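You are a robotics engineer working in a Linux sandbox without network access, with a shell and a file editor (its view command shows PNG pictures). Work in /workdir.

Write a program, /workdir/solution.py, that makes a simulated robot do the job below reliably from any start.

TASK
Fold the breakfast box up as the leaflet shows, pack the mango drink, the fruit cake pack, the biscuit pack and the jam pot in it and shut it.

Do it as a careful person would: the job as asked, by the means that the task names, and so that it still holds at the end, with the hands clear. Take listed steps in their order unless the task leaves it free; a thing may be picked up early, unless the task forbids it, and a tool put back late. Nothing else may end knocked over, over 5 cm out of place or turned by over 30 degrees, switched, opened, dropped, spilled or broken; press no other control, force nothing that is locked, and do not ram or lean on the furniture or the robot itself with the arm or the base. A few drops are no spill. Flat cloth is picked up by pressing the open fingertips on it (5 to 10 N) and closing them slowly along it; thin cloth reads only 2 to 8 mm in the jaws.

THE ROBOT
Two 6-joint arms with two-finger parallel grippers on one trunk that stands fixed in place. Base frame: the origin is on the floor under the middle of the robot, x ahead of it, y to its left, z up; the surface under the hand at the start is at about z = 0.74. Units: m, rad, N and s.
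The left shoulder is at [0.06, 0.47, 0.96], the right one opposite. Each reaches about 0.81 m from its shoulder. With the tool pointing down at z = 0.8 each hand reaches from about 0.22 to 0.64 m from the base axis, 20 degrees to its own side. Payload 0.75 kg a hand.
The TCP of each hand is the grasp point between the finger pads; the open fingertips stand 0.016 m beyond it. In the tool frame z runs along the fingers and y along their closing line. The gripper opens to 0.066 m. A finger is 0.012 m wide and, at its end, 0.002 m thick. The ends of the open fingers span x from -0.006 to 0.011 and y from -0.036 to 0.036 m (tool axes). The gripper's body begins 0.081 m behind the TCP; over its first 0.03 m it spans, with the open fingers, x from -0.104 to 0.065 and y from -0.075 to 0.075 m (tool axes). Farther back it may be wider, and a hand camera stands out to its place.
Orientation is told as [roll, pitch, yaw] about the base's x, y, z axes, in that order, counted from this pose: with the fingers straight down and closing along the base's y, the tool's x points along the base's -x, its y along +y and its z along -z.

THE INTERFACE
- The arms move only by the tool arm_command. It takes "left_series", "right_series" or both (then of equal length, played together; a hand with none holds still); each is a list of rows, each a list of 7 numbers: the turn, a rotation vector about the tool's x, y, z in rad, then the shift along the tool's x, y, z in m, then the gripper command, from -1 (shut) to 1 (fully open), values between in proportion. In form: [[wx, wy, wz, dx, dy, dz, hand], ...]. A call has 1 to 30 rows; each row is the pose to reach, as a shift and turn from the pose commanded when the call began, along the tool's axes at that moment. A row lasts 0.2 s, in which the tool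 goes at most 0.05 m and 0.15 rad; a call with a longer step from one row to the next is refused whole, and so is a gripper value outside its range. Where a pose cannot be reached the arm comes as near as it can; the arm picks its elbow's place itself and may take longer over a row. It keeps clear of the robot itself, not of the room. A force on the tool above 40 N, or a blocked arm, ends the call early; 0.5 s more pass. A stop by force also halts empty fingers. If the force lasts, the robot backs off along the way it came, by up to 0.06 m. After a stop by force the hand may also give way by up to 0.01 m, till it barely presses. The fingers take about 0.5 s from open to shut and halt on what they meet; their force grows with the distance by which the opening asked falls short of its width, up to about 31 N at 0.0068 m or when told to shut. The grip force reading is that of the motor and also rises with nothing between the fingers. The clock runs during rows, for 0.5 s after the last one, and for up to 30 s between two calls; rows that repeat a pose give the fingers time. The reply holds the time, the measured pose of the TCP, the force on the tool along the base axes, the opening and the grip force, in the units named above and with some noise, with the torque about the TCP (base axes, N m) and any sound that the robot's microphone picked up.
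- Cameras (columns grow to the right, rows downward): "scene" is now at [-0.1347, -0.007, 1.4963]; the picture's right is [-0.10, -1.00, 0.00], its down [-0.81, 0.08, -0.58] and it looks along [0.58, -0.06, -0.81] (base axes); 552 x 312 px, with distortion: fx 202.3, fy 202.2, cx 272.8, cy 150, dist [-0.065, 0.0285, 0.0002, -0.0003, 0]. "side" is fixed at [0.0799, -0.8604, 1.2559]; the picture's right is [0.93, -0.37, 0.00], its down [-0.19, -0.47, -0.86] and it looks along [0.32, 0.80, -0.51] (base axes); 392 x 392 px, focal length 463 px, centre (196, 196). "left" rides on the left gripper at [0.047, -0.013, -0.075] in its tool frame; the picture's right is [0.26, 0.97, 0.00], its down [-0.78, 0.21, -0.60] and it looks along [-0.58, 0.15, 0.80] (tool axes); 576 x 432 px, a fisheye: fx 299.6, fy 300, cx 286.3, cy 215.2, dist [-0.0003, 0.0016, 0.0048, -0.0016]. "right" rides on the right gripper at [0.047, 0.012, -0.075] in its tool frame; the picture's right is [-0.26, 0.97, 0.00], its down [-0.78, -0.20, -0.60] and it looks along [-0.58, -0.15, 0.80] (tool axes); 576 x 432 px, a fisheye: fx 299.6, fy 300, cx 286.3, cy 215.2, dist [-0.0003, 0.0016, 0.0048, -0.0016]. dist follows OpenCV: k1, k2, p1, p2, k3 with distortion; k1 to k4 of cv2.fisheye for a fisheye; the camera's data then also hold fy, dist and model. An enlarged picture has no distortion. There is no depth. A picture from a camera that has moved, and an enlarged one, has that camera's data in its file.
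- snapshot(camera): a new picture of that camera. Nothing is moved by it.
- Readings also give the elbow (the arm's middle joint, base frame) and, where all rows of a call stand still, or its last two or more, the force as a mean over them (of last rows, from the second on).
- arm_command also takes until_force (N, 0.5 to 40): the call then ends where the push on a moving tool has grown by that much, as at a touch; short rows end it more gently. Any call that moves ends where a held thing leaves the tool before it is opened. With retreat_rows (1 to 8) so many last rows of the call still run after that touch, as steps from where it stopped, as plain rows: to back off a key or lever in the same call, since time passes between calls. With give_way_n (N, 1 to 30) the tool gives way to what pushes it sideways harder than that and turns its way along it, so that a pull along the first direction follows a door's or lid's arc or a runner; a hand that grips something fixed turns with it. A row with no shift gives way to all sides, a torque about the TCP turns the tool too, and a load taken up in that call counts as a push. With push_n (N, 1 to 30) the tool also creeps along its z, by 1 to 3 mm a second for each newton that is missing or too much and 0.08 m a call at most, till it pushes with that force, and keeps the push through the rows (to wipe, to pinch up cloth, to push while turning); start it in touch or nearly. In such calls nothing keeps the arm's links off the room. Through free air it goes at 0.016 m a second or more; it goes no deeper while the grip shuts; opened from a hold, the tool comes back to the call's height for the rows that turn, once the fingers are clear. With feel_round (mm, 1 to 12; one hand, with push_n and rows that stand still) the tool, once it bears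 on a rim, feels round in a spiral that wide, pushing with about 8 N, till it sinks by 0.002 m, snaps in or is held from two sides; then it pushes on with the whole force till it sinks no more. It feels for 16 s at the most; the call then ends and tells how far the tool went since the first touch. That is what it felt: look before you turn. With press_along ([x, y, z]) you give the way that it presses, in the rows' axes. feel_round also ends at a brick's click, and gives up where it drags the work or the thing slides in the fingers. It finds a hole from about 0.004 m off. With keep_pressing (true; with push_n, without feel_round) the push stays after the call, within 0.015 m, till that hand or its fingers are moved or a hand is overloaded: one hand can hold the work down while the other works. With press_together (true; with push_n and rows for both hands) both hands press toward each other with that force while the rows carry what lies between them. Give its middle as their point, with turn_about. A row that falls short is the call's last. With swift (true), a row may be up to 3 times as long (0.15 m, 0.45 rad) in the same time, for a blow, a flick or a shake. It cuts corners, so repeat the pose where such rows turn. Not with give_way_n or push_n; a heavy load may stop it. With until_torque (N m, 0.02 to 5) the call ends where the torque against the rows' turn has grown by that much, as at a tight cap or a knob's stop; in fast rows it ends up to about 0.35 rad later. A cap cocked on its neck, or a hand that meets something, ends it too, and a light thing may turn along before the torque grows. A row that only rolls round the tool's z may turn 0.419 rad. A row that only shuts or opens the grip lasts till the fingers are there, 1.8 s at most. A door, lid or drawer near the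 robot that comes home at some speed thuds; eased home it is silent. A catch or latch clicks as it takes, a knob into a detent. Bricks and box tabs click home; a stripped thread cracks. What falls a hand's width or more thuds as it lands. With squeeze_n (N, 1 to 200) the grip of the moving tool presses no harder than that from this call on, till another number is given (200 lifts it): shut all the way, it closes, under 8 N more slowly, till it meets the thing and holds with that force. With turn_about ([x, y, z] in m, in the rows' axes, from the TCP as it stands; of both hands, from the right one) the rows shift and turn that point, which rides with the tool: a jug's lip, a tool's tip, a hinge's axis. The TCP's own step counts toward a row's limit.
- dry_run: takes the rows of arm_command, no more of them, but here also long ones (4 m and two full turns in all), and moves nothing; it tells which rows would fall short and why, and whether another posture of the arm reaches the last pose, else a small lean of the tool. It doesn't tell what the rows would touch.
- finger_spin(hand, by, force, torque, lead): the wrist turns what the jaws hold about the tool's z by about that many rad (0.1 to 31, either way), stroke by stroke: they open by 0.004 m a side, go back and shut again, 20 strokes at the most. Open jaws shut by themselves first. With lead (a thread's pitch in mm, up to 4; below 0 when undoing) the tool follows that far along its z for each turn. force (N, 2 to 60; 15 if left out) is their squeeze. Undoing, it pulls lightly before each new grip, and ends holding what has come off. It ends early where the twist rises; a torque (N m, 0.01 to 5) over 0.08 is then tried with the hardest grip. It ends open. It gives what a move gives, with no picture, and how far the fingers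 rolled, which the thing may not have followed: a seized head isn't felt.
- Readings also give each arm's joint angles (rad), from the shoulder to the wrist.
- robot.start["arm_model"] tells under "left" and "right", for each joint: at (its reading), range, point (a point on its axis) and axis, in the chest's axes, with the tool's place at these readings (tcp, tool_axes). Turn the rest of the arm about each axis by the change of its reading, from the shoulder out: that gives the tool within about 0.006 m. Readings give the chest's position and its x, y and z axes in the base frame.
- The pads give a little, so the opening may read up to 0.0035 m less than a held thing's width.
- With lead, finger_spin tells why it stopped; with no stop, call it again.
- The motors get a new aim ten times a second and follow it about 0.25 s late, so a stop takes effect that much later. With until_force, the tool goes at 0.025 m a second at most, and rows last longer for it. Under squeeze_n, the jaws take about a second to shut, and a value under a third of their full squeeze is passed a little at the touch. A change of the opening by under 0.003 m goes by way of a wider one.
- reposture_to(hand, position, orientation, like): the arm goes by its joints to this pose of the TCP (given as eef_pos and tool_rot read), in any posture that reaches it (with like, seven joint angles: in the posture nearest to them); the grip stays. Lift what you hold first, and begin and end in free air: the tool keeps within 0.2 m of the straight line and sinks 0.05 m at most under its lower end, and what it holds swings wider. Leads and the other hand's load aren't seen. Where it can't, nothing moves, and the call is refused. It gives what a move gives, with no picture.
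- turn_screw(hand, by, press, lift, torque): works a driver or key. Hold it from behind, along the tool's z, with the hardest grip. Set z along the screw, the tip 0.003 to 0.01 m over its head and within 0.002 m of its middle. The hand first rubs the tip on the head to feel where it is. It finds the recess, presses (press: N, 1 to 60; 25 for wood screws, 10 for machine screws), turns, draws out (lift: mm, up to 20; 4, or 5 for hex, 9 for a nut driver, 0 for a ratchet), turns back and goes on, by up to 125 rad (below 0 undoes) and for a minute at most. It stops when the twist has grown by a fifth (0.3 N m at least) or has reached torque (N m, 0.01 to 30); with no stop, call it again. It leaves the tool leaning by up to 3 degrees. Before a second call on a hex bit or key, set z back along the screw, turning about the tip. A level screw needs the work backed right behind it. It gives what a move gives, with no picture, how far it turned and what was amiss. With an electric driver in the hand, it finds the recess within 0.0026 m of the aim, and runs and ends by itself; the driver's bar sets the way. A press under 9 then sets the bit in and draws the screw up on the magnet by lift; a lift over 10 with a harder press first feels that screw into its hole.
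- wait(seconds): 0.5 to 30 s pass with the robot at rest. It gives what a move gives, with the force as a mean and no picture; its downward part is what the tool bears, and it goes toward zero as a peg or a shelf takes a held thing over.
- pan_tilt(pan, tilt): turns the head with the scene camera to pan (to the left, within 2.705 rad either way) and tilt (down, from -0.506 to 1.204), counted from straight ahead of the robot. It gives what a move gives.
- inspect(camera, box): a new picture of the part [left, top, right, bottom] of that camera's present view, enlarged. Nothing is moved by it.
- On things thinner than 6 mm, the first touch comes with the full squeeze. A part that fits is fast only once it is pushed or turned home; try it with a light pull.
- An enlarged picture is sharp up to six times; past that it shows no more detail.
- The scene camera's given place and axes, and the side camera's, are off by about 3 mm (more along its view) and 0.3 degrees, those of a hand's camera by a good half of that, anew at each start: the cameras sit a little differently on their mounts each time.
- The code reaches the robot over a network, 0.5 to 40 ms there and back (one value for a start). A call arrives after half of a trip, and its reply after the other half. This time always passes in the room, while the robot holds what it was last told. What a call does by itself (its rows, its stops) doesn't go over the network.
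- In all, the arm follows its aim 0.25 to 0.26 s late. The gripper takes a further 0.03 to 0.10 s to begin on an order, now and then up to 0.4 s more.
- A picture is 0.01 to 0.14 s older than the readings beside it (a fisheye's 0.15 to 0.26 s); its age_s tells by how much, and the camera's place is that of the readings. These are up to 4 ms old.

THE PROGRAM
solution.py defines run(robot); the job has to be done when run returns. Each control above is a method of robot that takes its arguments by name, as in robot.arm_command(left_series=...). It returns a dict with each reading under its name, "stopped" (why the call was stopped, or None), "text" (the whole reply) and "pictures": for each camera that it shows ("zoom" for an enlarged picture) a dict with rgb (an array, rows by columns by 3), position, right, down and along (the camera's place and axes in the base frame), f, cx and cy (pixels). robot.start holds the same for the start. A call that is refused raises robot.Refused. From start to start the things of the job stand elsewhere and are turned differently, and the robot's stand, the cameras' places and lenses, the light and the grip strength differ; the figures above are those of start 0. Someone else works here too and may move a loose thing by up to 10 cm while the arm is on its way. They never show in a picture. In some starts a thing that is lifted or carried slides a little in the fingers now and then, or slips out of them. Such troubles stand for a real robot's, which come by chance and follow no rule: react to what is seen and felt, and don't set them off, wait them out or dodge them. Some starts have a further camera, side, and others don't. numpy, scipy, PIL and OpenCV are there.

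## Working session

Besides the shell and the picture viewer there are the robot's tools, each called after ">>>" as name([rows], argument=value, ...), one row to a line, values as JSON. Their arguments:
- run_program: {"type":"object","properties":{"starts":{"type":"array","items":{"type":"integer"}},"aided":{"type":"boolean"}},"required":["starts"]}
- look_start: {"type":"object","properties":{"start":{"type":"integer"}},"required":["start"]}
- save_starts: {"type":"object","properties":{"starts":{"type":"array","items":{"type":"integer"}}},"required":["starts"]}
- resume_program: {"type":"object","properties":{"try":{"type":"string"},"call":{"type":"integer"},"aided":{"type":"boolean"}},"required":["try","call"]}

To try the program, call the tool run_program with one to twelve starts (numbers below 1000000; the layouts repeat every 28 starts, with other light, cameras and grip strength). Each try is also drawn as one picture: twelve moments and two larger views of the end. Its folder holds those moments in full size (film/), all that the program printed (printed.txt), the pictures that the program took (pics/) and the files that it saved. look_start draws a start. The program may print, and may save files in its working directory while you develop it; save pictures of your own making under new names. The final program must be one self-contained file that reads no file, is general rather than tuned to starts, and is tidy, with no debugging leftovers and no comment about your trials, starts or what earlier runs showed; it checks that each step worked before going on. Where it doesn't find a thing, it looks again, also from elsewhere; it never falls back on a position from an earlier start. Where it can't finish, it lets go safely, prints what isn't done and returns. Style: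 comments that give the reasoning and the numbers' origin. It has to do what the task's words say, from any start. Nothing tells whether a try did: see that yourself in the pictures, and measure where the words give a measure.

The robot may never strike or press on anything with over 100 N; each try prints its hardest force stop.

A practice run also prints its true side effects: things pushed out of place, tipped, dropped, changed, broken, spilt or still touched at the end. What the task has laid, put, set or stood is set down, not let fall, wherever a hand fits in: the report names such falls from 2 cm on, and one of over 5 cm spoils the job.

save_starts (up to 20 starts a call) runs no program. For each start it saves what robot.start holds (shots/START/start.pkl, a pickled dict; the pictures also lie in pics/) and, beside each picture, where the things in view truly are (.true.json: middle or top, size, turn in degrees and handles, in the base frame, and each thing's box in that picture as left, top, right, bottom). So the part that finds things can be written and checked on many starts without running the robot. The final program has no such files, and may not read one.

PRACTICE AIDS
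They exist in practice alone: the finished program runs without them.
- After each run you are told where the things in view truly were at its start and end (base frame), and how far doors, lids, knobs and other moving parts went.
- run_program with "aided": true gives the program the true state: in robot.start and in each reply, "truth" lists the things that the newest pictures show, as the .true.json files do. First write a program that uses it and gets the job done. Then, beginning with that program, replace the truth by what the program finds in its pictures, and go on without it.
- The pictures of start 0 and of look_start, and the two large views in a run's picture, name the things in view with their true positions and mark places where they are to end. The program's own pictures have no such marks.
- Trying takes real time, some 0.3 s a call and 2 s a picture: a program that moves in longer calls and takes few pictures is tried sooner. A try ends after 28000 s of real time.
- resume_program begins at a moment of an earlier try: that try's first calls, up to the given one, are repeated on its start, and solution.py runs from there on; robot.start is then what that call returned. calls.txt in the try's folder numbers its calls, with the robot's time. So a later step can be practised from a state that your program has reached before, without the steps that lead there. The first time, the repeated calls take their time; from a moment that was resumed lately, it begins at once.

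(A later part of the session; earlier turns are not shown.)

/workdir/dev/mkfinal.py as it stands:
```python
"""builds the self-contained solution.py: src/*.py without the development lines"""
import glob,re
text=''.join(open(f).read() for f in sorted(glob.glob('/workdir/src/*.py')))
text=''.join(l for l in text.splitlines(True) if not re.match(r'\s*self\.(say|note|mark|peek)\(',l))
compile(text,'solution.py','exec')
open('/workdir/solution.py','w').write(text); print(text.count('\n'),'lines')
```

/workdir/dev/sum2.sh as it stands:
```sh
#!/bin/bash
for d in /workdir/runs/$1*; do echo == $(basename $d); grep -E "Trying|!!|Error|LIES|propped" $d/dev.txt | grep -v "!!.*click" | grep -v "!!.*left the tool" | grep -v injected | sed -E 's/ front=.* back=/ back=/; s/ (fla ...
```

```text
truly, at the start (base frame, m): breakfast box middle [0.429, 0.067, 0.741], turned 168.0 degrees; mango drink middle [0.361, 0.365, 0.756], turned 116.0 degrees; breakfast box inside top [0.428, 0.065, 0.743], turned 168.0 degrees; fruit cake pack middle [0.587, 0.328, 0.756], turned -63.0 degrees; biscuit pack middle [0.384, -0.376, 0.753], turned -93.0 degrees; jam pot middle [0.547, -0.442, 0.757], turned -46.0 degrees; breakfast box lid middle [0.38, -0.158, 0.741], turned to 0.0 degrees (shut 90.0, open 0.0); breakfast box lid flap middle [0.358, -0.263, 0.741], turned to 0.0 degrees (shut 90.0, open 0.0); breakfast box right lid wing middle [0.27, -0.137, 0.741], turned to 0.0 degrees (shut 90.0, open 0.0); breakfast box left lid wing middle [0.489, -0.184, 0.741], turned to 0.0 degrees (shut 90.0, open 0.0); breakfast box right front ear middle [0.334, 0.207, 0.741], turned to -0.0 degrees (shut 90.0, open 0.0); breakfast box right side middle [0.309, 0.092, 0.741], turned to 0.0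 degrees (shut 90.0, open 0.0); breakfast box back wall middle [0.404, -0.048, 0.741], turned to -0.0 degrees (shut 90.0, open 0.0); breakfast box front wall middle [0.453, 0.181, 0.741], turned to -0.0 degrees (shut 90.0, open 0.0); breakfast box right back ear middle [0.285, -0.022, 0.741], turned to 0.0 degrees (shut 90.0, open 0.0); breakfast box wall top middle [0.459, 0.209, 0.741], turned to -0.0 degrees (shut 90.0, open 0.0)
truly, at the end (base frame, m): breakfast box middle [0.392, 0.025, 0.741], turned 180.0 degrees; mango drink middle [0.433, 0.04, 0.759], turned 88.0 degrees; breakfast box inside top [0.392, 0.023, 0.743], turned 180.0 degrees; fruit cake pack middle [0.354, 0.053, 0.759], turned 90.0 degrees; biscuit pack middle [0.356, -0.025, 0.756], turned 179.0 degrees; jam pot middle [0.433, -0.035, 0.76], turned -53.0 degrees; breakfast box wall top middle [0.393, 0.113, 0.792], turned to 94.4 degrees (shut 90.0, open 0.0); breakfast box front wall middle [0.393, 0.116, 0.767], turned to 89.5 degrees (shut 90.0, open 0.0); breakfast box back wall middle [0.392, -0.068, 0.767], turned to 87.6 degrees (shut 90.0, open 0.0); breakfast box inner wall middle [0.393, 0.109, 0.767], turned to 84.8 degrees (shut 90.0, open 0.0); breakfast box lid flap middle [0.393, 0.105, 0.767], turned to 85.8 degrees (shut 90.0, open 0.0); breakfast box right front ear middle [0.325, 0.113, 0.767], turned to 89.6 degrees (shut 90.0, open 0.0); breakfast box left front ear middle [0.459, 0.113, 0.766], turned to 89.6 degrees (shut 90.0, open 0.0); breakfast box left back ear middle [0.46, -0.064, 0.766], turned to 89.5 degrees (shut 90.0, open 0.0); breakfast box lid middle [0.392, 0.017, 0.79], turned to 94.0 degrees (shut 90.0, open 0.0); breakfast box right lid wing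 middle [0.3, 0.021, 0.77], turned to 89.4 degrees (shut 90.0, open 0.0)
truly, parts that move: breakfast box lid turns from 90 (shut) to 0 (open) degrees: 0 at the start, -2.8 to 94 on the way, 94 at the end; breakfast box lid flap turns from 90 (shut) to 0 (open) degrees: 0 at the start, -29.5 to 108.5 on the way, 85.8 at the end; breakfast box right lid wing turns from 90 (shut) to 0 (open) degrees: 0 at the start, 0 to 153.8 on the way, 89.4 at the end; breakfast box left lid wing turns from 90 (shut) to 0 (open) degrees: 0 at the start, -0.2 to 152.3 on the way, 89.3 at the end; breakfast box right front ear turns from 90 (shut) to 0 (open) degrees: -0 at the start, -1.3 to 149.8 on the way, 89.6 at the end; breakfast box right side turns from 90 (shut) to 0 (open) degrees: 0 at the start, 0 to 134.8 on the way, 89.7 at the end; breakfast box back wall turns from 90 (shut) to 0 (open) degrees: -0 at the start, -2.2 to 90.5 on the way, 87.6 at the end; breakfast box front wall turns from 90 (shut) to 0 (open) degrees: -0 at the start, -0 to 90.6 on the way, 89.5 at the end

start 81: the program ran to its end; ended at 691 s after 398 calls; force stops 0; side effects: none; picture: runs/067_start81/film.png
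truly, at the start (base frame, m): breakfast box middle [0.384, 0.101, 0.741], turned -167.0 degrees; mango drink middle [0.371, 0.354, 0.756], turned 109.0 degrees; breakfast box inside top [0.384, 0.099, 0.743], turned -167.0 degrees; fruit cake pack middle [0.501, 0.404, 0.756], turned -55.0 degrees; biscuit pack middle [0.333, -0.308, 0.753], turned 48.0 degrees; jam pot middle [0.385, -0.491, 0.757], turned 158.0 degrees; breakfast box right lid wing middle [0.327, -0.151, 0.741], turned to 0.0 degrees (shut 90.0, open 0.0); breakfast box right back ear middle [0.291, -0.04, 0.741], turned to 0.0 degrees (shut 90.0, open 0.0); breakfast box lid middle [0.435, -0.123, 0.741], turned to 0.0 degrees (shut 90.0, open 0.0); breakfast box front wall middle [0.358, 0.215, 0.741], turned to -0.0 degrees (shut 90.0, open 0.0); breakfast box back wall middle [0.41, -0.013, 0.741], turned to -0.0 degrees (shut 90.0, open 0.0); breakfast box wall top middle [0.351, 0.243, 0.741], turned to -0.0 degrees (shut 90.0, open 0.0); breakfast box inner wall middle [0.345, 0.271, 0.741], turned to -0.0 degrees (shut 90.0, open 0.0); breakfast box left front ear middle [0.476, 0.243, 0.741], turned to -0.0 degrees (shut 90.0, open 0.0); breakfast box lid flap middle [0.46, -0.227, 0.741], turned to 0.0 degrees (shut 90.0, open 0.0); breakfast box right front ear middle [0.239, 0.188, 0.741], turned to -0.0 degrees (shut 90.0, open 0.0)
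truly, at the end (base frame, m): breakfast box middle [0.393, 0.02, 0.741], turned 180.0 degrees; mango drink middle [0.432, 0.04, 0.759], turned -90.0 degrees; breakfast box inside top [0.393, 0.019, 0.743], turned 180.0 degrees; fruit cake pack middle [0.353, 0.043, 0.759], turned -90.0 degrees; biscuit pack middle [0.353, -0.029, 0.756], turned -180.0 degrees; jam pot middle [0.433, -0.039, 0.76], turned 41.0 degrees; breakfast box wall top middle [0.393, 0.109, 0.792], turned to 94.4 degrees (shut 90.0, open 0.0); breakfast box front wall middle [0.393, 0.112, 0.767], turned to 89.5 degrees (shut 90.0, open 0.0); breakfast box back wall middle [0.393, -0.072, 0.767], turned to 87.6 degrees (shut 90.0, open 0.0); breakfast box inner wall middle [0.393, 0.105, 0.767], turned to 84.8 degrees (shut 90.0, open 0.0); breakfast box lid flap middle [0.393, 0.101, 0.765], turned to 85.2 degrees (shut 90.0, open 0.0); breakfast box left front ear middle [0.46, 0.109, 0.767], turned to 89.6 degrees (shut 90.0, open 0.0); breakfast box right back ear middle [0.325, -0.068, 0.767], turned to 89.5 degrees (shut 90.0, open 0.0); breakfast box left back ear middle [0.46, -0.068, 0.767], turned to 89.5 degrees (shut 90.0, open 0.0); breakfast box lid middle [0.393, 0.013, 0.789], turned to 94.5 degrees (shut 90.0, open 0.0); breakfast box right lid wing middle [0.301, 0.016, 0.769], turned to 89.4 degrees (shut 90.0, open 0.0)
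truly, parts that move: breakfast box right lid wing turns from 90 (shut) to 0 (open) degrees: 0 at the start, 0 to 153.6 on the way, 89.4 at the end; breakfast box right back ear turns from 90 (shut) to 0 (open) degrees: 0 at the start, -2 to 159.2 on the way, 89.5 at the end; breakfast box lid turns from 90 (shut) to 0 (open) degrees: 0 at the start, -2.7 to 94.5 on the way, 94.5 at the end; breakfast box front wall turns from 90 (shut) to 0 (open) degrees: -0 at the start, -0.1 to 90.5 on the way, 89.5 at the end; breakfast box back wall turns from 90 (shut) to 0 (open) degrees: -0 at the start, -2.2 to 90.5 on the way, 87.6 at the end; breakfast box wall top turns from 90 (shut) to 0 (open) degrees: -0 at the start, -0.2 to 96.1 on the way, 94.4 at the end; breakfast box inner wall turns from 90 (shut) to 0 (open) degrees: -0 at the start, -0.8 to 110.5 on the way, 84.8 at the end; breakfast box left front ear turns from 90 (shut) to 0 (open) degrees: -0 at the start, -0.8 to 148.5 on the way, 89.6 at the end

start 82: the program ran to its end; ended at 694 s after 390 calls; force stops 0; side effects: none; picture: runs/067_start82/film.png
truly, at the start (base frame, m): breakfast box middle [0.428, 0.111, 0.741], turned 169.0 degrees; mango drink middle [0.435, 0.564, 0.756], turned -81.0 degrees; breakfast box inside top [0.427, 0.109, 0.743], turned 169.0 degrees; fruit cake pack middle [0.319, 0.39, 0.756], turned -58.0 degrees; biscuit pack middle [0.525, -0.276, 0.753], turned 40.0 degrees; jam pot middle [0.345, -0.336, 0.757], turned 142.0 degrees; breakfast box lid middle [0.384, -0.114, 0.741], turned to 0.0 degrees (shut 90.0, open 0.0); breakfast box right front ear middle [0.33, 0.25, 0.741], turned to -0.0 degrees (shut 90.0, open 0.0); breakfast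 box right lid wing middle [0.274, -0.096, 0.741], turned to 0.0 degrees (shut 90.0, open 0.0); breakfast box front wall middle [0.45, 0.226, 0.741], turned to -0.0 degrees (shut 90.0, open 0.0); breakfast box back wall middle [0.406, -0.004, 0.741], turned to -0.0 degrees (shut 90.0, open 0.0); breakfast box right side middle [0.308, 0.134, 0.741], turned to 0.0 degrees (shut 90.0, open 0.0); breakfast box wall top middle [0.455, 0.255, 0.741], turned to -0.0 degrees (shut 90.0, open 0.0); breakfast box lid flap middle [0.364, -0.22, 0.741], turned to 0.0 degrees (shut 90.0, open 0.0); breakfast box right back ear middle [0.286, 0.02, 0.741], turned to 0.0 degrees (shut 90.0, open 0.0); breakfast box inner wall middle [0.461, 0.283, 0.741], turned to -0.0 degrees (shut 90.0, open 0.0)
truly, at the end (base frame, m): breakfast box middle [0.39, 0.025, 0.741], turned -178.0 degrees; mango drink middle [0.43, 0.047, 0.759], turned 92.0 degrees; breakfast box inside top [0.39, 0.023, 0.743], turned -178.0 degrees; fruit cake pack middle [0.349, 0.045, 0.759], turned -88.0 degrees; biscuit pack middle [0.347, -0.026, 0.756], turned -178.0 degrees; jam pot middle [0.43, -0.03, 0.76], turned -112.0 degrees; breakfast box wall top middle [0.387, 0.113, 0.792], turned to 93.9 degrees (shut 90.0, open 0.0); breakfast box front wall middle [0.387, 0.117, 0.767], turned to 89.5 degrees (shut 90.0, open 0.0); breakfast box back wall middle [0.393, -0.068, 0.767], turned to 87.6 degrees (shut 90.0, open 0.0); breakfast box inner wall middle [0.387, 0.11, 0.767], turned to 85.3 degrees (shut 90.0, open 0.0); breakfast box lid flap middle [0.387, 0.105, 0.765], turned to 85.1 degrees (shut 90.0, open 0.0); breakfast box right front ear middle [0.32, 0.111, 0.767], turned to 89.6 degrees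 (shut 90.0, open 0.0); breakfast box left front ear middle [0.454, 0.115, 0.767], turned to 89.6 degrees (shut 90.0, open 0.0); breakfast box right back ear middle [0.325, -0.066, 0.767], turned to 89.5 degrees (shut 90.0, open 0.0); breakfast box left back ear middle [0.461, -0.061, 0.767], turned to 89.5 degrees (shut 90.0, open 0.0); breakfast box lid middle [0.39, 0.018, 0.789], turned to 94.5 degrees (shut 90.0, open 0.0)
truly, parts that move: breakfast box lid turns from 90 (shut) to 0 (open) degrees: 0 at the start, -2.9 to 94.5 on the way, 94.5 at the end; breakfast box right front ear turns from 90 (shut) to 0 (open) degrees: -0 at the start, -0.5 to 152.3 on the way, 89.6 at the end; breakfast box right lid wing turns from 90 (shut) to 0 (open) degrees: 0 at the start, 0 to 153.3 on the way, 89.7 at the end; breakfast box front wall turns from 90 (shut) to 0 (open) degrees: -0 at the start, -0.1 to 90.8 on the way, 89.5 at the end; breakfast box back wall turns from 90 (shut) to 0 (open) degrees: -0 at the start, -2.2 to 90.5 on the way, 87.6 at the end; breakfast box right side turns from 90 (shut) to 0 (open) degrees: 0 at the start, 0 to 134.2 on the way, 89.6 at the end; breakfast box wall top turns from 90 (shut) to 0 (open) degrees: -0 at the start, -0.2 to 98.3 on the way, 93.9 at the end; breakfast box lid flap turns from 90 (shut) to 0 (open) degrees: 0 at the start, -32.2 to 109.1 on the way, 85.1 at the end

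start 83: the program ran to its end; ended at 656 s after 384 calls; force stops 0; side effects: none; picture: runs/067_start83/film.png
truly, at the start (base frame, m): breakfast box middle [0.423, 0.114, 0.741], turned -15.0 degrees; mango drink middle [0.241, 0.302, 0.756], turned -38.0 degrees; breakfast box inside top [0.424, 0.115, 0.743], turned -15.0 degrees; fruit cake pack middle [0.302, 0.43, 0.756], turned 65.0 degrees; biscuit pack middle [0.273, -0.449, 0.753], turned -131.0 degrees; jam pot middle [0.45, -0.437, 0.757], turned 170.0 degrees; breakfast box left back ear middle [0.337, 0.259, 0.741], turned to 0.0 degrees (shut 90.0, open 0.0); breakfast box left side middle [0.306, 0.146, 0.741], turned to 0.0 degrees (shut 90.0, open 0.0); breakfast box back wall middle [0.455, 0.227, 0.741], turned to -0.0 degrees (shut 90.0, open 0.0); breakfast box left lid wing middle [0.377, 0.368, 0.741], turned to 0.0 degrees (shut 90.0, open 0.0); breakfast box lid middle [0.484, 0.335, 0.741], turned to 0.0 degrees (shut 90.0, open 0.0); breakfast box inner wall middle [0.377, -0.054, 0.741], turned to -0.0 degrees (shut 90.0, open 0.0); breakfast box left front ear middle [0.274, 0.033, 0.741], turned to -0.0 degrees (shut 90.0, open 0.0); breakfast box wall top middle [0.384, -0.027, 0.741], turned to -0.0 degrees (shut 90.0, open 0.0); breakfast box front wall middle [0.392, 0.001, 0.741], turned to -0.0 degrees (shut 90.0, open 0.0); breakfast box right back ear middle [0.572, 0.194, 0.741], turned to 0.0 degrees (shut 90.0, open 0.0)
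truly, at the end (base frame, m): breakfast box middle [0.393, -0.035, 0.741], turned 0.0 degrees; mango drink middle [0.434, 0.002, 0.759], turned 90.0 degrees; breakfast box inside top [0.393, -0.034, 0.743], turned 0.0 degrees; fruit cake pack middle [0.354, 0.004, 0.759], turned -90.0 degrees; biscuit pack middle [0.355, -0.076, 0.756], turned 180.0 degrees; jam pot middle [0.433, -0.079, 0.76], turned 163.0 degrees; breakfast box wall top middle [0.393, -0.124, 0.792], turned to 94.1 degrees (shut 90.0, open 0.0); breakfast box back wall middle [0.392, 0.057, 0.767], turned to 87.6 degrees (shut 90.0, open 0.0); breakfast box front wall middle [0.393, -0.127, 0.767], turned to 89.5 degrees (shut 90.0, open 0.0); breakfast box inner wall middle [0.393, -0.12, 0.767], turned to 85.1 degrees (shut 90.0, open 0.0); breakfast box lid flap middle [0.393, -0.116, 0.765], turned to 85.2 degrees (shut 90.0, open 0.0); breakfast box left front ear middle [0.326, -0.124, 0.767], turned to 89.6 degrees (shut 90.0, open 0.0); breakfast box left back ear middle [0.324, 0.053, 0.767], turned to 89.5 degrees (shut 90.0, open 0.0); breakfast box right back ear middle [0.46, 0.054, 0.767], turned to 89.5 degrees (shut 90.0, open 0.0); breakfast box right front ear middle [0.46, -0.123, 0.767], turned to 89.6 degrees (shut 90.0, open 0.0); breakfast box lid middle [0.393, -0.028, 0.789], turned to 94.5 degrees (shut 90.0, open 0.0)
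truly, parts that move: breakfast box left back ear turns from 90 (shut) to 0 (open) degrees: 0 at the start, -0.3 to 155.5 on the way, 89.5 at the end; breakfast box left side turns from 90 (shut) to 0 (open) degrees: 0 at the start, 0 to 134.1 on the way, 89.7 at the end; breakfast box back wall turns from 90 (shut) to 0 (open) degrees: -0 at the start, -2.2 to 90.5 on the way, 87.6 at the end; breakfast box left lid wing turns from 90 (shut) to 0 (open) degrees: 0 at the start, -0.1 to 152.2 on the way, 89.1 at the end; breakfast box lid turns from 90 (shut) to 0 (open) degrees: 0 at the start, -2.9 to 94.5 on the way, 94.5 at the end; breakfast box inner wall turns from 90 (shut) to 0 (open) degrees: -0 at the start, -0.1 to 111.3 on the way, 85.1 at the end; breakfast box left front ear turns from 90 (shut) to 0 (open) degrees: -0 at the start, -0.3 to 153.6 on the way, 89.6 at the end; breakfast box wall top turns from 90 (shut) to 0 (open) degrees: -0 at the start, -1.2 to 97.6 on the way, 94.1 at the end
```

```bash
cd /workdir && dev/sum2.sh 067 | cut -c1-200 | grep -v "^==" | sort | uniq -c; grep -h "Trying" runs/067_*/dev.txt | wc -l
python3 dev/mkfinal.py; grep -n "self.say\|self.note\|self.mark\|open(\|pickle\|truth" solution.py
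```

```text
      1 T: the near side still lies flat.
1
1772 lines
```

>>> run_program(starts=[112,113,114,115,116,117,118,119,120,121,122,124])

```text
start 112: the program ran to its end; ended at 710 s after 400 calls; force stops 1, the hardest at 40 N; side effects: none; picture: runs/068_start112/film.png
truly, at the start (base frame, m): breakfast box middle [0.427, 0.033, 0.741], turned 153.0 degrees; mango drink middle [0.417, 0.458, 0.756], turned -59.0 degrees; breakfast box inside top [0.426, 0.031, 0.743], turned 153.0 degrees; fruit cake pack middle [0.487, 0.315, 0.756], turned 129.0 degrees; biscuit pack middle [0.303, -0.462, 0.753], turned 128.0 degrees; jam pot middle [0.486, -0.341, 0.757], turned 38.0 degrees; breakfast box right front ear middle [0.371, 0.192, 0.741], turned to -0.0 degrees (shut 90.0, open 0.0); breakfast box right side middle [0.318, 0.087, 0.741], turned to 0.0 degrees (shut 90.0, open 0.0); breakfast box front wall middle [0.48, 0.138, 0.741], turned to -0.0 degrees (shut 90.0, open 0.0); breakfast box wall top middle [0.492, 0.163, 0.741], turned to -0.0 degrees (shut 90.0, open 0.0); breakfast box inner wall middle [0.505, 0.189, 0.741], turned to -0.0 degrees (shut 90.0, open 0.0); breakfast box lid middle [0.324, -0.172, 0.741], turned to 0.0 degrees (shut 90.0, open 0.0); breakfast box left lid wing middle [0.423, -0.225, 0.741], turned to 0.0 degrees (shut 90.0, open 0.0); breakfast box back wall middle [0.374, -0.072, 0.741], turned to -0.0 degrees (shut 90.0, open 0.0); breakfast box lid flap middle [0.276, -0.268, 0.741], turned to 0.0 degrees (shut 90.0, open 0.0); breakfast box left back ear middle [0.484, -0.126, 0.741], turned to 0.0 degrees (shut 90.0, open 0.0)
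truly, at the end (base frame, m): breakfast box middle [0.395, 0.022, 0.741], turned -180.0 degrees; mango drink middle [0.434, 0.041, 0.759], turned 90.0 degrees; breakfast box inside top [0.395, 0.02, 0.743], turned -180.0 degrees; fruit cake pack middle [0.357, 0.043, 0.759], turned 90.0 degrees; biscuit pack middle [0.36, -0.028, 0.756], turned 180.0 degrees; jam pot middle [0.434, -0.038, 0.76], turned 112.0 degrees; breakfast box wall top middle [0.395, 0.11, 0.792], turned to 91.7 degrees (shut 90.0, open 0.0); breakfast box back wall middle [0.395, -0.071, 0.767], turned to 87.6 degrees (shut 90.0, open 0.0); breakfast box front wall middle [0.395, 0.114, 0.767], turned to 89.4 degrees (shut 90.0, open 0.0); breakfast box inner wall middle [0.395, 0.106, 0.767], turned to 87.5 degrees (shut 90.0, open 0.0); breakfast box lid flap middle [0.395, 0.102, 0.766], turned to 85.6 degrees (shut 90.0, open 0.0); breakfast box right back ear middle [0.327, -0.067, 0.767], turned to 89.5 degrees (shut 90.0, open 0.0); breakfast box left front ear middle [0.462, 0.11, 0.767], turned to 89.6 degrees (shut 90.0, open 0.0); breakfast box right front ear middle [0.327, 0.11, 0.767], turned to 89.6 degrees (shut 90.0, open 0.0); breakfast box left back ear middle [0.463, -0.067, 0.767], turned to 89.5 degrees (shut 90.0, open 0.0); breakfast box lid middle [0.395, 0.015, 0.79], turned to 94.2 degrees (shut 90.0, open 0.0)
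truly, parts that move: breakfast box right front ear turns from 90 (shut) to 0 (open) degrees: -0 at the start, -1.6 to 154.6 on the way, 89.6 at the end; breakfast box right side turns from 90 (shut) to 0 (open) degrees: 0 at the start, 0 to 135.2 on the way, 89.5 at the end; breakfast box front wall turns from 90 (shut) to 0 (open) degrees: -0 at the start, -0.1 to 90.7 on the way, 89.4 at the end; breakfast box wall top turns from 90 (shut) to 0 (open) degrees: -0 at the start, -1.5 to 99.3 on the way, 91.7 at the end; breakfast box inner wall turns from 90 (shut) to 0 (open) degrees: -0 at the start, -1.4 to 111.8 on the way, 87.5 at the end; breakfast box lid turns from 90 (shut) to 0 (open) degrees: 0 at the start, -2.7 to 94.2 on the way, 94.2 at the end; breakfast box left lid wing turns from 90 (shut) to 0 (open) degrees: 0 at the start, 0 to 153.3 on the way, 89.7 at the end; breakfast box back wall turns from 90 (shut) to 0 (open) degrees: -0 at the start, -2.2 to 90.5 on the way, 87.6 at the end
Trying again: stopped in row 4 (right hand): the force on the tool passed its limit at 40 N (the readings are from after the stop).
The box is folded, packed and shut.

start 113: the program ran to its end; ended at 700 s after 404 calls; force stops 1, the hardest at 41 N; side effects: none; picture: runs/068_start113/film.png
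truly, at the start (base frame, m): breakfast box middle [0.453, 0.088, 0.741], turned 153.0 degrees; mango drink middle [0.408, 0.4, 0.756], turned 78.0 degrees; breakfast box inside top [0.452, 0.086, 0.743], turned 153.0 degrees; fruit cake pack middle [0.591, 0.446, 0.756], turned -105.0 degrees; biscuit pack middle [0.472, -0.266, 0.753], turned -144.0 degrees; jam pot middle [0.45, -0.42, 0.757], turned -70.0 degrees; breakfast box right side middle [0.345, 0.144, 0.741], turned to 0.0 degrees (shut 90.0, open 0.0); breakfast box right front ear middle [0.399, 0.248, 0.741], turned to -0.0 degrees (shut 90.0, open 0.0); breakfast box front wall middle [0.507, 0.192, 0.741], turned to -0.0 degrees (shut 90.0, open 0.0); breakfast box wall top middle [0.52, 0.218, 0.741], turned to -0.0 degrees (shut 90.0, open 0.0); breakfast box right back ear middle [0.291, 0.04, 0.741], turned to 0.0 degrees (shut 90.0, open 0.0); breakfast box inner wall middle [0.534, 0.243, 0.741], turned to -0.0 degrees (shut 90.0, open 0.0); breakfast box right lid wing middle [0.247, -0.067, 0.741], turned to 0.0 degrees (shut 90.0, open 0.0); breakfast box back wall middle [0.399, -0.016, 0.741], turned to -0.0 degrees (shut 90.0, open 0.0); breakfast box lid middle [0.348, -0.116, 0.741], turned to -0.0 degrees (shut 90.0, open 0.0); breakfast box lid flap middle [0.298, -0.211, 0.741], turned to 0.0 degrees (shut 90.0, open 0.0)
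truly, at the end (base frame, m): breakfast box middle [0.388, 0.024, 0.741], turned -179.0 degrees; mango drink middle [0.427, 0.045, 0.759], turned 91.0 degrees; breakfast box inside top [0.388, 0.023, 0.743], turned -179.0 degrees; fruit cake pack middle [0.348, 0.049, 0.759], turned -91.0 degrees; biscuit pack middle [0.343, -0.027, 0.756], turned 0.0 degrees; jam pot middle [0.427, -0.036, 0.76], turned 163.0 degrees; breakfast box wall top middle [0.387, 0.113, 0.792], turned to 94.1 degrees (shut 90.0, open 0.0); breakfast box front wall middle [0.387, 0.116, 0.767], turned to 89.5 degrees (shut 90.0, open 0.0); breakfast box back wall middle [0.39, -0.068, 0.767], turned to 87.6 degrees (shut 90.0, open 0.0); breakfast box inner wall middle [0.387, 0.109, 0.767], turned to 85.1 degrees (shut 90.0, open 0.0); breakfast box lid flap middle [0.387, 0.105, 0.766], turned to 85.6 degrees (shut 90.0, open 0.0); breakfast box right front ear middle [0.32, 0.112, 0.767], turned to 89.6 degrees (shut 90.0, open 0.0); breakfast box left front ear middle [0.454, 0.114, 0.767], turned to 89.6 degrees (shut 90.0, open 0.0); breakfast box right back ear middle [0.321, -0.065, 0.767], turned to 89.5 degrees (shut 90.0, open 0.0); breakfast box left back ear middle [0.457, -0.063, 0.767], turned to 89.5 degrees (shut 90.0, open 0.0); breakfast box lid middle [0.388, 0.017, 0.79], turned to 94.1 degrees (shut 90.0, open 0.0)
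truly, parts that move: breakfast box right side turns from 90 (shut) to 0 (open) degrees: 0 at the start, 0 to 134.7 on the way, 89.7 at the end; breakfast box right front ear turns from 90 (shut) to 0 (open) degrees: -0 at the start, -1.1 to 151.9 on the way, 89.6 at the end; breakfast box front wall turns from 90 (shut) to 0 (open) degrees: -0 at the start, -0.1 to 90.5 on the way, 89.5 at the end; breakfast box wall top turns from 90 (shut) to 0 (open) degrees: -0 at the start, -0.2 to 97.9 on the way, 94.1 at the end; breakfast box right back ear turns from 90 (shut) to 0 (open) degrees: 0 at the start, -1.1 to 160.7 on the way, 89.5 at the end; breakfast box inner wall turns from 90 (shut) to 0 (open) degrees: -0 at the start, -0.4 to 110.7 on the way, 85.1 at the end; breakfast box right lid wing turns from 90 (shut) to 0 (open) degrees: 0 at the start, 0 to 154.2 on the way, 89.6 at the end; breakfast box back wall turns from 90 (shut) to 0 (open) degrees: -0 at the start, -2.3 to 90.5 on the way, 87.6 at the end
Trying again: stopped in row 4 (left hand): the force on the tool passed its limit at 41 N (the readings are from after the stop).
The box is folded, packed and shut.

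start 114: the program ran to its end; ended at 713 s after 407 calls; force stops 0; side effects: none; picture: runs/068_start114/film.png
truly, at the start (base frame, m): breakfast box middle [0.413, 0.02, 0.741], turned -1.0 degrees; mango drink middle [0.386, 0.488, 0.756], turned 24.0 degrees; breakfast box inside top [0.413, 0.021, 0.743], turned -1.0 degrees; fruit cake pack middle [0.501, 0.425, 0.756], turned 179.0 degrees; biscuit pack middle [0.344, -0.495, 0.753], turned -93.0 degrees; jam pot middle [0.547, -0.24, 0.757], turned 94.0 degrees; breakfast box left back ear middle [0.293, 0.138, 0.741], turned to 0.0 degrees (shut 90.0, open 0.0); breakfast box back wall middle [0.415, 0.137, 0.741], turned to -0.0 degrees (shut 90.0, open 0.0); breakfast box left lid wing middle [0.305, 0.254, 0.741], turned to 0.0 degrees (shut 90.0, open 0.0); breakfast box left side middle [0.291, 0.022, 0.741], turned to -0.0 degrees (shut 90.0, open 0.0); breakfast box left front ear middle [0.289, -0.096, 0.741], turned to -0.0 degrees (shut 90.0, open 0.0); breakfast box lid middle [0.416, 0.249, 0.741], turned to 0.0 degrees (shut 90.0, open 0.0); breakfast box wall top middle [0.411, -0.127, 0.741], turned to -0.0 degrees (shut 90.0, open 0.0); breakfast box inner wall middle [0.41, -0.155, 0.741], turned to -0.0 degrees (shut 90.0, open 0.0); breakfast box front wall middle [0.411, -0.098, 0.741], turned to -0.0 degrees (shut 90.0, open 0.0); breakfast box right back ear middle [0.537, 0.134, 0.741], turned to 0.0 degrees (shut 90.0, open 0.0)
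truly, at the end (base frame, m): breakfast box middle [0.384, -0.035, 0.741], turned 1.0 degrees; mango drink middle [0.423, 0.004, 0.759], turned 91.0 degrees; breakfast box inside top [0.384, -0.033, 0.743], turned 1.0 degrees; fruit cake pack middle [0.344, -0.003, 0.759], turned 91.0 degrees; biscuit pack middle [0.345, -0.076, 0.756], turned -179.0 degrees; jam pot middle [0.422, -0.079, 0.76], turned 24.0 degrees; breakfast box wall top middle [0.386, -0.124, 0.792], turned to 94.2 degrees (shut 90.0, open 0.0); breakfast box back wall middle [0.383, 0.058, 0.767], turned to 87.6 degrees (shut 90.0, open 0.0); breakfast box front wall middle [0.386, -0.127, 0.767], turned to 89.5 degrees (shut 90.0, open 0.0); breakfast box inner wall middle [0.386, -0.12, 0.767], turned to 85.0 degrees (shut 90.0, open 0.0); breakfast box lid flap middle [0.386, -0.115, 0.767], turned to 85.9 degrees (shut 90.0, open 0.0); breakfast box left front ear middle [0.319, -0.125, 0.767], turned to 89.6 degrees (shut 90.0, open 0.0); breakfast box left back ear middle [0.315, 0.052, 0.767], turned to 89.5 degrees (shut 90.0, open 0.0); breakfast box right front ear middle [0.453, -0.122, 0.767], turned to 89.6 degrees (shut 90.0, open 0.0); breakfast box right back ear middle [0.45, 0.055, 0.767], turned to 89.5 degrees (shut 90.0, open 0.0); breakfast box lid middle [0.384, -0.028, 0.79], turned to 93.9 degrees (shut 90.0, open 0.0)
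truly, parts that move: breakfast box left back ear turns from 90 (shut) to 0 (open) degrees: 0 at the start, -0.5 to 154.9 on the way, 89.5 at the end; breakfast box back wall turns from 90 (shut) to 0 (open) degrees: -0 at the start, -2.2 to 90.5 on the way, 87.6 at the end; breakfast box left lid wing turns from 90 (shut) to 0 (open) degrees: 0 at the start, 0 to 154.3 on the way, 90.2 at the end; breakfast box left side turns from 90 (shut) to 0 (open) degrees: -0 at the start, -0 to 134.4 on the way, 89.7 at the end; breakfast box left front ear turns from 90 (shut) to 0 (open) degrees: -0 at the start, -0.6 to 152.2 on the way, 89.6 at the end; breakfast box lid turns from 90 (shut) to 0 (open) degrees: 0 at the start, -2.8 to 93.9 on the way, 93.9 at the end; breakfast box wall top turns from 90 (shut) to 0 (open) degrees: -0 at the start, -0.2 to 97.6 on the way, 94.2 at the end; breakfast box inner wall turns from 90 (shut) to 0 (open) degrees: -0 at the start, -2.1 to 113.1 on the way, 85 at the end
Trying again: the near side still lies flat.
The box is folded, packed and shut.

start 115: the program ran to its end; ended at 668 s after 397 calls; force stops 0; side effects: none; picture: runs/068_start115/film.png
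truly, at the start (base frame, m): breakfast box middle [0.427, -0.035, 0.741], turned 146.0 degrees; mango drink middle [0.316, 0.313, 0.756], turned 167.0 degrees; breakfast box inside top [0.426, -0.037, 0.743], turned 146.0 degrees; fruit cake pack middle [0.431, 0.338, 0.756], turned -141.0 degrees; biscuit pack middle [0.243, -0.439, 0.753], turned -114.0 degrees; jam pot middle [0.476, -0.41, 0.757], turned 16.0 degrees; breakfast box back wall middle [0.362, -0.133, 0.741], turned to -0.0 degrees (shut 90.0, open 0.0); breakfast box left back ear middle [0.463, -0.2, 0.741], turned to 0.0 degrees (shut 90.0, open 0.0); breakfast box lid middle [0.299, -0.225, 0.741], turned to 0.0 degrees (shut 90.0, open 0.0); breakfast box left lid wing middle [0.39, -0.291, 0.741], turned to 0.0 degrees (shut 90.0, open 0.0); breakfast box right back ear middle [0.261, -0.064, 0.741], turned to 0.0 degrees (shut 90.0, open 0.0); breakfast box left side middle [0.528, -0.103, 0.741], turned to 0.0 degrees (shut 90.0, open 0.0); breakfast box right lid wing middle [0.204, -0.166, 0.741], turned to 0.0 degrees (shut 90.0, open 0.0); breakfast box right side middle [0.326, 0.033, 0.741], turned to 0.0 degrees (shut 90.0, open 0.0); breakfast box lid flap middle [0.239, -0.315, 0.741], turned to 0.0 degrees (shut 90.0, open 0.0); breakfast box right front ear middle [0.391, 0.13, 0.741], turned to -0.0 degrees (shut 90.0, open 0.0)
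truly, at the end (base frame, m): breakfast box middle [0.383, 0.018, 0.741], turned -177.0 degrees; mango drink middle [0.422, 0.043, 0.759], turned -87.0 degrees; breakfast box inside top [0.383, 0.016, 0.743], turned -177.0 degrees; fruit cake pack middle [0.341, 0.036, 0.759], turned -87.0 degrees; biscuit pack middle [0.344, -0.034, 0.756], turned -178.0 degrees; jam pot middle [0.425, -0.038, 0.76], turned 70.0 degrees; breakfast box wall top middle [0.379, 0.106, 0.792], turned to 93.9 degrees (shut 90.0, open 0.0); breakfast box front wall middle [0.378, 0.11, 0.767], turned to 89.5 degrees (shut 90.0, open 0.0); breakfast box back wall middle [0.387, -0.075, 0.767], turned to 87.6 degrees (shut 90.0, open 0.0); breakfast box inner wall middle [0.379, 0.102, 0.767], turned to 85.4 degrees (shut 90.0, open 0.0); breakfast box lid flap middle [0.379, 0.098, 0.765], turned to 85.1 degrees (shut 90.0, open 0.0); breakfast box right front ear middle [0.311, 0.103, 0.767], turned to 89.6 degrees (shut 90.0, open 0.0); breakfast box left front ear middle [0.446, 0.109, 0.767], turned to 89.6 degrees (shut 90.0, open 0.0); breakfast box right back ear middle [0.319, -0.074, 0.767], turned to 89.5 degrees (shut 90.0, open 0.0); breakfast box left back ear middle [0.454, -0.067, 0.767], turned to 89.5 degrees (shut 90.0, open 0.0); breakfast box lid middle [0.383, 0.011, 0.789], turned to 94.5 degrees (shut 90.0, open 0.0)
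truly, parts that move: breakfast box back wall turns from 90 (shut) to 0 (open) degrees: -0 at the start, -2.3 to 90.5 on the way, 87.6 at the end; breakfast box left back ear turns from 90 (shut) to 0 (open) degrees: 0 at the start, -0.4 to 156.5 on the way, 89.5 at the end; breakfast box lid turns from 90 (shut) to 0 (open) degrees: 0 at the start, -2.7 to 94.5 on the way, 94.5 at the end; breakfast box left lid wing turns from 90 (shut) to 0 (open) degrees: 0 at the start, 0 to 152.4 on the way, 89.2 at the end; breakfast box right back ear turns from 90 (shut) to 0 (open) degrees: 0 at the start, -1.3 to 159.3 on the way, 89.5 at the end; breakfast box left side turns from 90 (shut) to 0 (open) degrees: 0 at the start, 0 to 133.7 on the way, 90.5 at the end; breakfast box right lid wing turns from 90 (shut) to 0 (open) degrees: 0 at the start, 0 to 153.1 on the way, 89.4 at the end; breakfast box right side turns from 90 (shut) to 0 (open) degrees: 0 at the start, 0 to 134.9 on the way, 89.6 at the end
The box is folded, packed and shut.

start 116: the program ran to its end; ended at 646 s after 379 calls; force stops 0; side effects: none; picture: runs/068_start116/film.png
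truly, at the start (base frame, m): breakfast box middle [0.383, 0.002, 0.741], turned -178.0 degrees; mango drink middle [0.31, 0.485, 0.756], turned 27.0 degrees; breakfast box inside top [0.383, 0.0, 0.743], turned -178.0 degrees; fruit cake pack middle [0.453, 0.283, 0.756], turned 178.0 degrees; biscuit pack middle [0.321, -0.413, 0.753], turned 177.0 degrees; jam pot middle [0.415, -0.443, 0.757], turned 177.0 degrees; breakfast box front wall middle [0.379, 0.119, 0.741], turned to -0.0 degrees (shut 90.0, open 0.0); breakfast box wall top middle [0.378, 0.148, 0.741], turned to -0.0 degrees (shut 90.0, open 0.0); breakfast box lid middle [0.391, -0.227, 0.741], turned to 0.0 degrees (shut 90.0, open 0.0); breakfast box inner wall middle [0.377, 0.176, 0.741], turned to -0.0 degrees (shut 90.0, open 0.0); breakfast box right front ear middle [0.257, 0.115, 0.741], turned to -0.0 degrees (shut 90.0, open 0.0); breakfast box left lid wing middle [0.503, -0.227, 0.741], turned to 0.0 degrees (shut 90.0, open 0.0); breakfast box back wall middle [0.387, -0.115, 0.741], turned to -0.0 degrees (shut 90.0, open 0.0); breakfast box lid flap middle [0.395, -0.335, 0.741], turned to 0.0 degrees (shut 90.0, open 0.0); breakfast box right side middle [0.261, -0.002, 0.741], turned to 0.0 degrees (shut 90.0, open 0.0); breakfast box right lid wing middle [0.279, -0.234, 0.741], turned to 0.0 degrees (shut 90.0, open 0.0)
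truly, at the end (base frame, m): breakfast box middle [0.393, 0.019, 0.741], turned -179.0 degrees; mango drink middle [0.432, 0.04, 0.759], turned 91.0 degrees; breakfast box inside top [0.393, 0.017, 0.743], turned -179.0 degrees; fruit cake pack middle [0.352, 0.04, 0.759], turned 90.0 degrees; biscuit pack middle [0.356, -0.033, 0.756], turned -179.0 degrees; jam pot middle [0.434, -0.039, 0.76], turned -8.0 degrees; breakfast box wall top middle [0.391, 0.108, 0.792], turned to 94.3 degrees (shut 90.0, open 0.0); breakfast box front wall middle [0.391, 0.111, 0.767], turned to 89.5 degrees (shut 90.0, open 0.0); breakfast box back wall middle [0.395, -0.074, 0.767], turned to 87.6 degrees (shut 90.0, open 0.0); breakfast box inner wall middle [0.391, 0.104, 0.767], turned to 84.9 degrees (shut 90.0, open 0.0); breakfast box lid flap middle [0.391, 0.099, 0.765], turned to 85.2 degrees (shut 90.0, open 0.0); breakfast box right front ear middle [0.324, 0.106, 0.767], turned to 89.6 degrees (shut 90.0, open 0.0); breakfast box left front ear middle [0.458, 0.109, 0.767], turned to 89.6 degrees (shut 90.0, open 0.0); breakfast box right back ear middle [0.327, -0.071, 0.767], turned to 89.5 degrees (shut 90.0, open 0.0); breakfast box left back ear middle [0.463, -0.068, 0.767], turned to 89.5 degrees (shut 90.0, open 0.0); breakfast box lid middle [0.393, 0.012, 0.789], turned to 94.5 degrees (shut 90.0, open 0.0)
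truly, parts that move: breakfast box front wall turns from 90 (shut) to 0 (open) degrees: -0 at the start, -0.1 to 90.7 on the way, 89.5 at the end; breakfast box wall top turns from 90 (shut) to 0 (open) degrees: -0 at the start, -0.9 to 102.1 on the way, 94.3 at the end; breakfast box lid turns from 90 (shut) to 0 (open) degrees: 0 at the start, -2.9 to 94.5 on the way, 94.5 at the end; breakfast box inner wall turns from 90 (shut) to 0 (open) degrees: -0 at the start, -0.1 to 111.9 on the way, 84.9 at the end; breakfast box right front ear turns from 90 (shut) to 0 (open) degrees: -0 at the start, -0.2 to 153.9 on the way, 89.6 at the end; breakfast box left lid wing turns from 90 (shut) to 0 (open) degrees: 0 at the start, -0.2 to 151.6 on the way, 88.7 at the end; breakfast box back wall turns from 90 (shut) to 0 (open) degrees: -0 at the start, -2.2 to 90.5 on the way, 87.6 at the end; breakfast box lid flap turns from 90 (shut) to 0 (open) degrees: 0 at the start, -29.7 to 108.6 on the way, 85.2 at the end
The box is folded, packed and shut.

start 117: the program ran to its end; ended at 684 s after 397 calls; force stops 0; side effects: none; picture: runs/068_start117/film.png
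truly, at the start (base frame, m): breakfast box middle [0.427, 0.185, 0.741], turned 177.0 degrees; mango drink middle [0.332, 0.451, 0.756], turned -160.0 degrees; breakfast box inside top [0.427, 0.183, 0.743], turned 177.0 degrees; fruit cake pack middle [0.493, 0.504, 0.756], turned 40.0 degrees; biscuit pack middle [0.44, -0.276, 0.753], turned 117.0 degrees; jam pot middle [0.572, -0.261, 0.757], turned -82.0 degrees; breakfast box right lid wing middle [0.303, -0.042, 0.741], turned to 0.0 degrees (shut 90.0, open 0.0); breakfast box right front ear middle [0.31, 0.308, 0.741], turned to -0.0 degrees (shut 90.0, open 0.0); breakfast box lid middle [0.415, -0.044, 0.741], turned to 0.0 degrees (shut 90.0, open 0.0); breakfast box wall top middle [0.434, 0.331, 0.741], turned to -0.0 degrees (shut 90.0, open 0.0); breakfast box front wall middle [0.432, 0.302, 0.741], turned to -0.0 degrees (shut 90.0, open 0.0); breakfast box inner wall middle [0.435, 0.359, 0.741], turned to -0.0 degrees (shut 90.0, open 0.0); breakfast box right back ear middle [0.299, 0.074, 0.741], turned to 0.0 degrees (shut 90.0, open 0.0); breakfast box back wall middle [0.421, 0.067, 0.741], turned to -0.0 degrees (shut 90.0, open 0.0); breakfast box lid flap middle [0.41, -0.152, 0.741], turned to 0.0 degrees (shut 90.0, open 0.0); breakfast box right side middle [0.305, 0.191, 0.741], turned to 0.0 degrees (shut 90.0, open 0.0)
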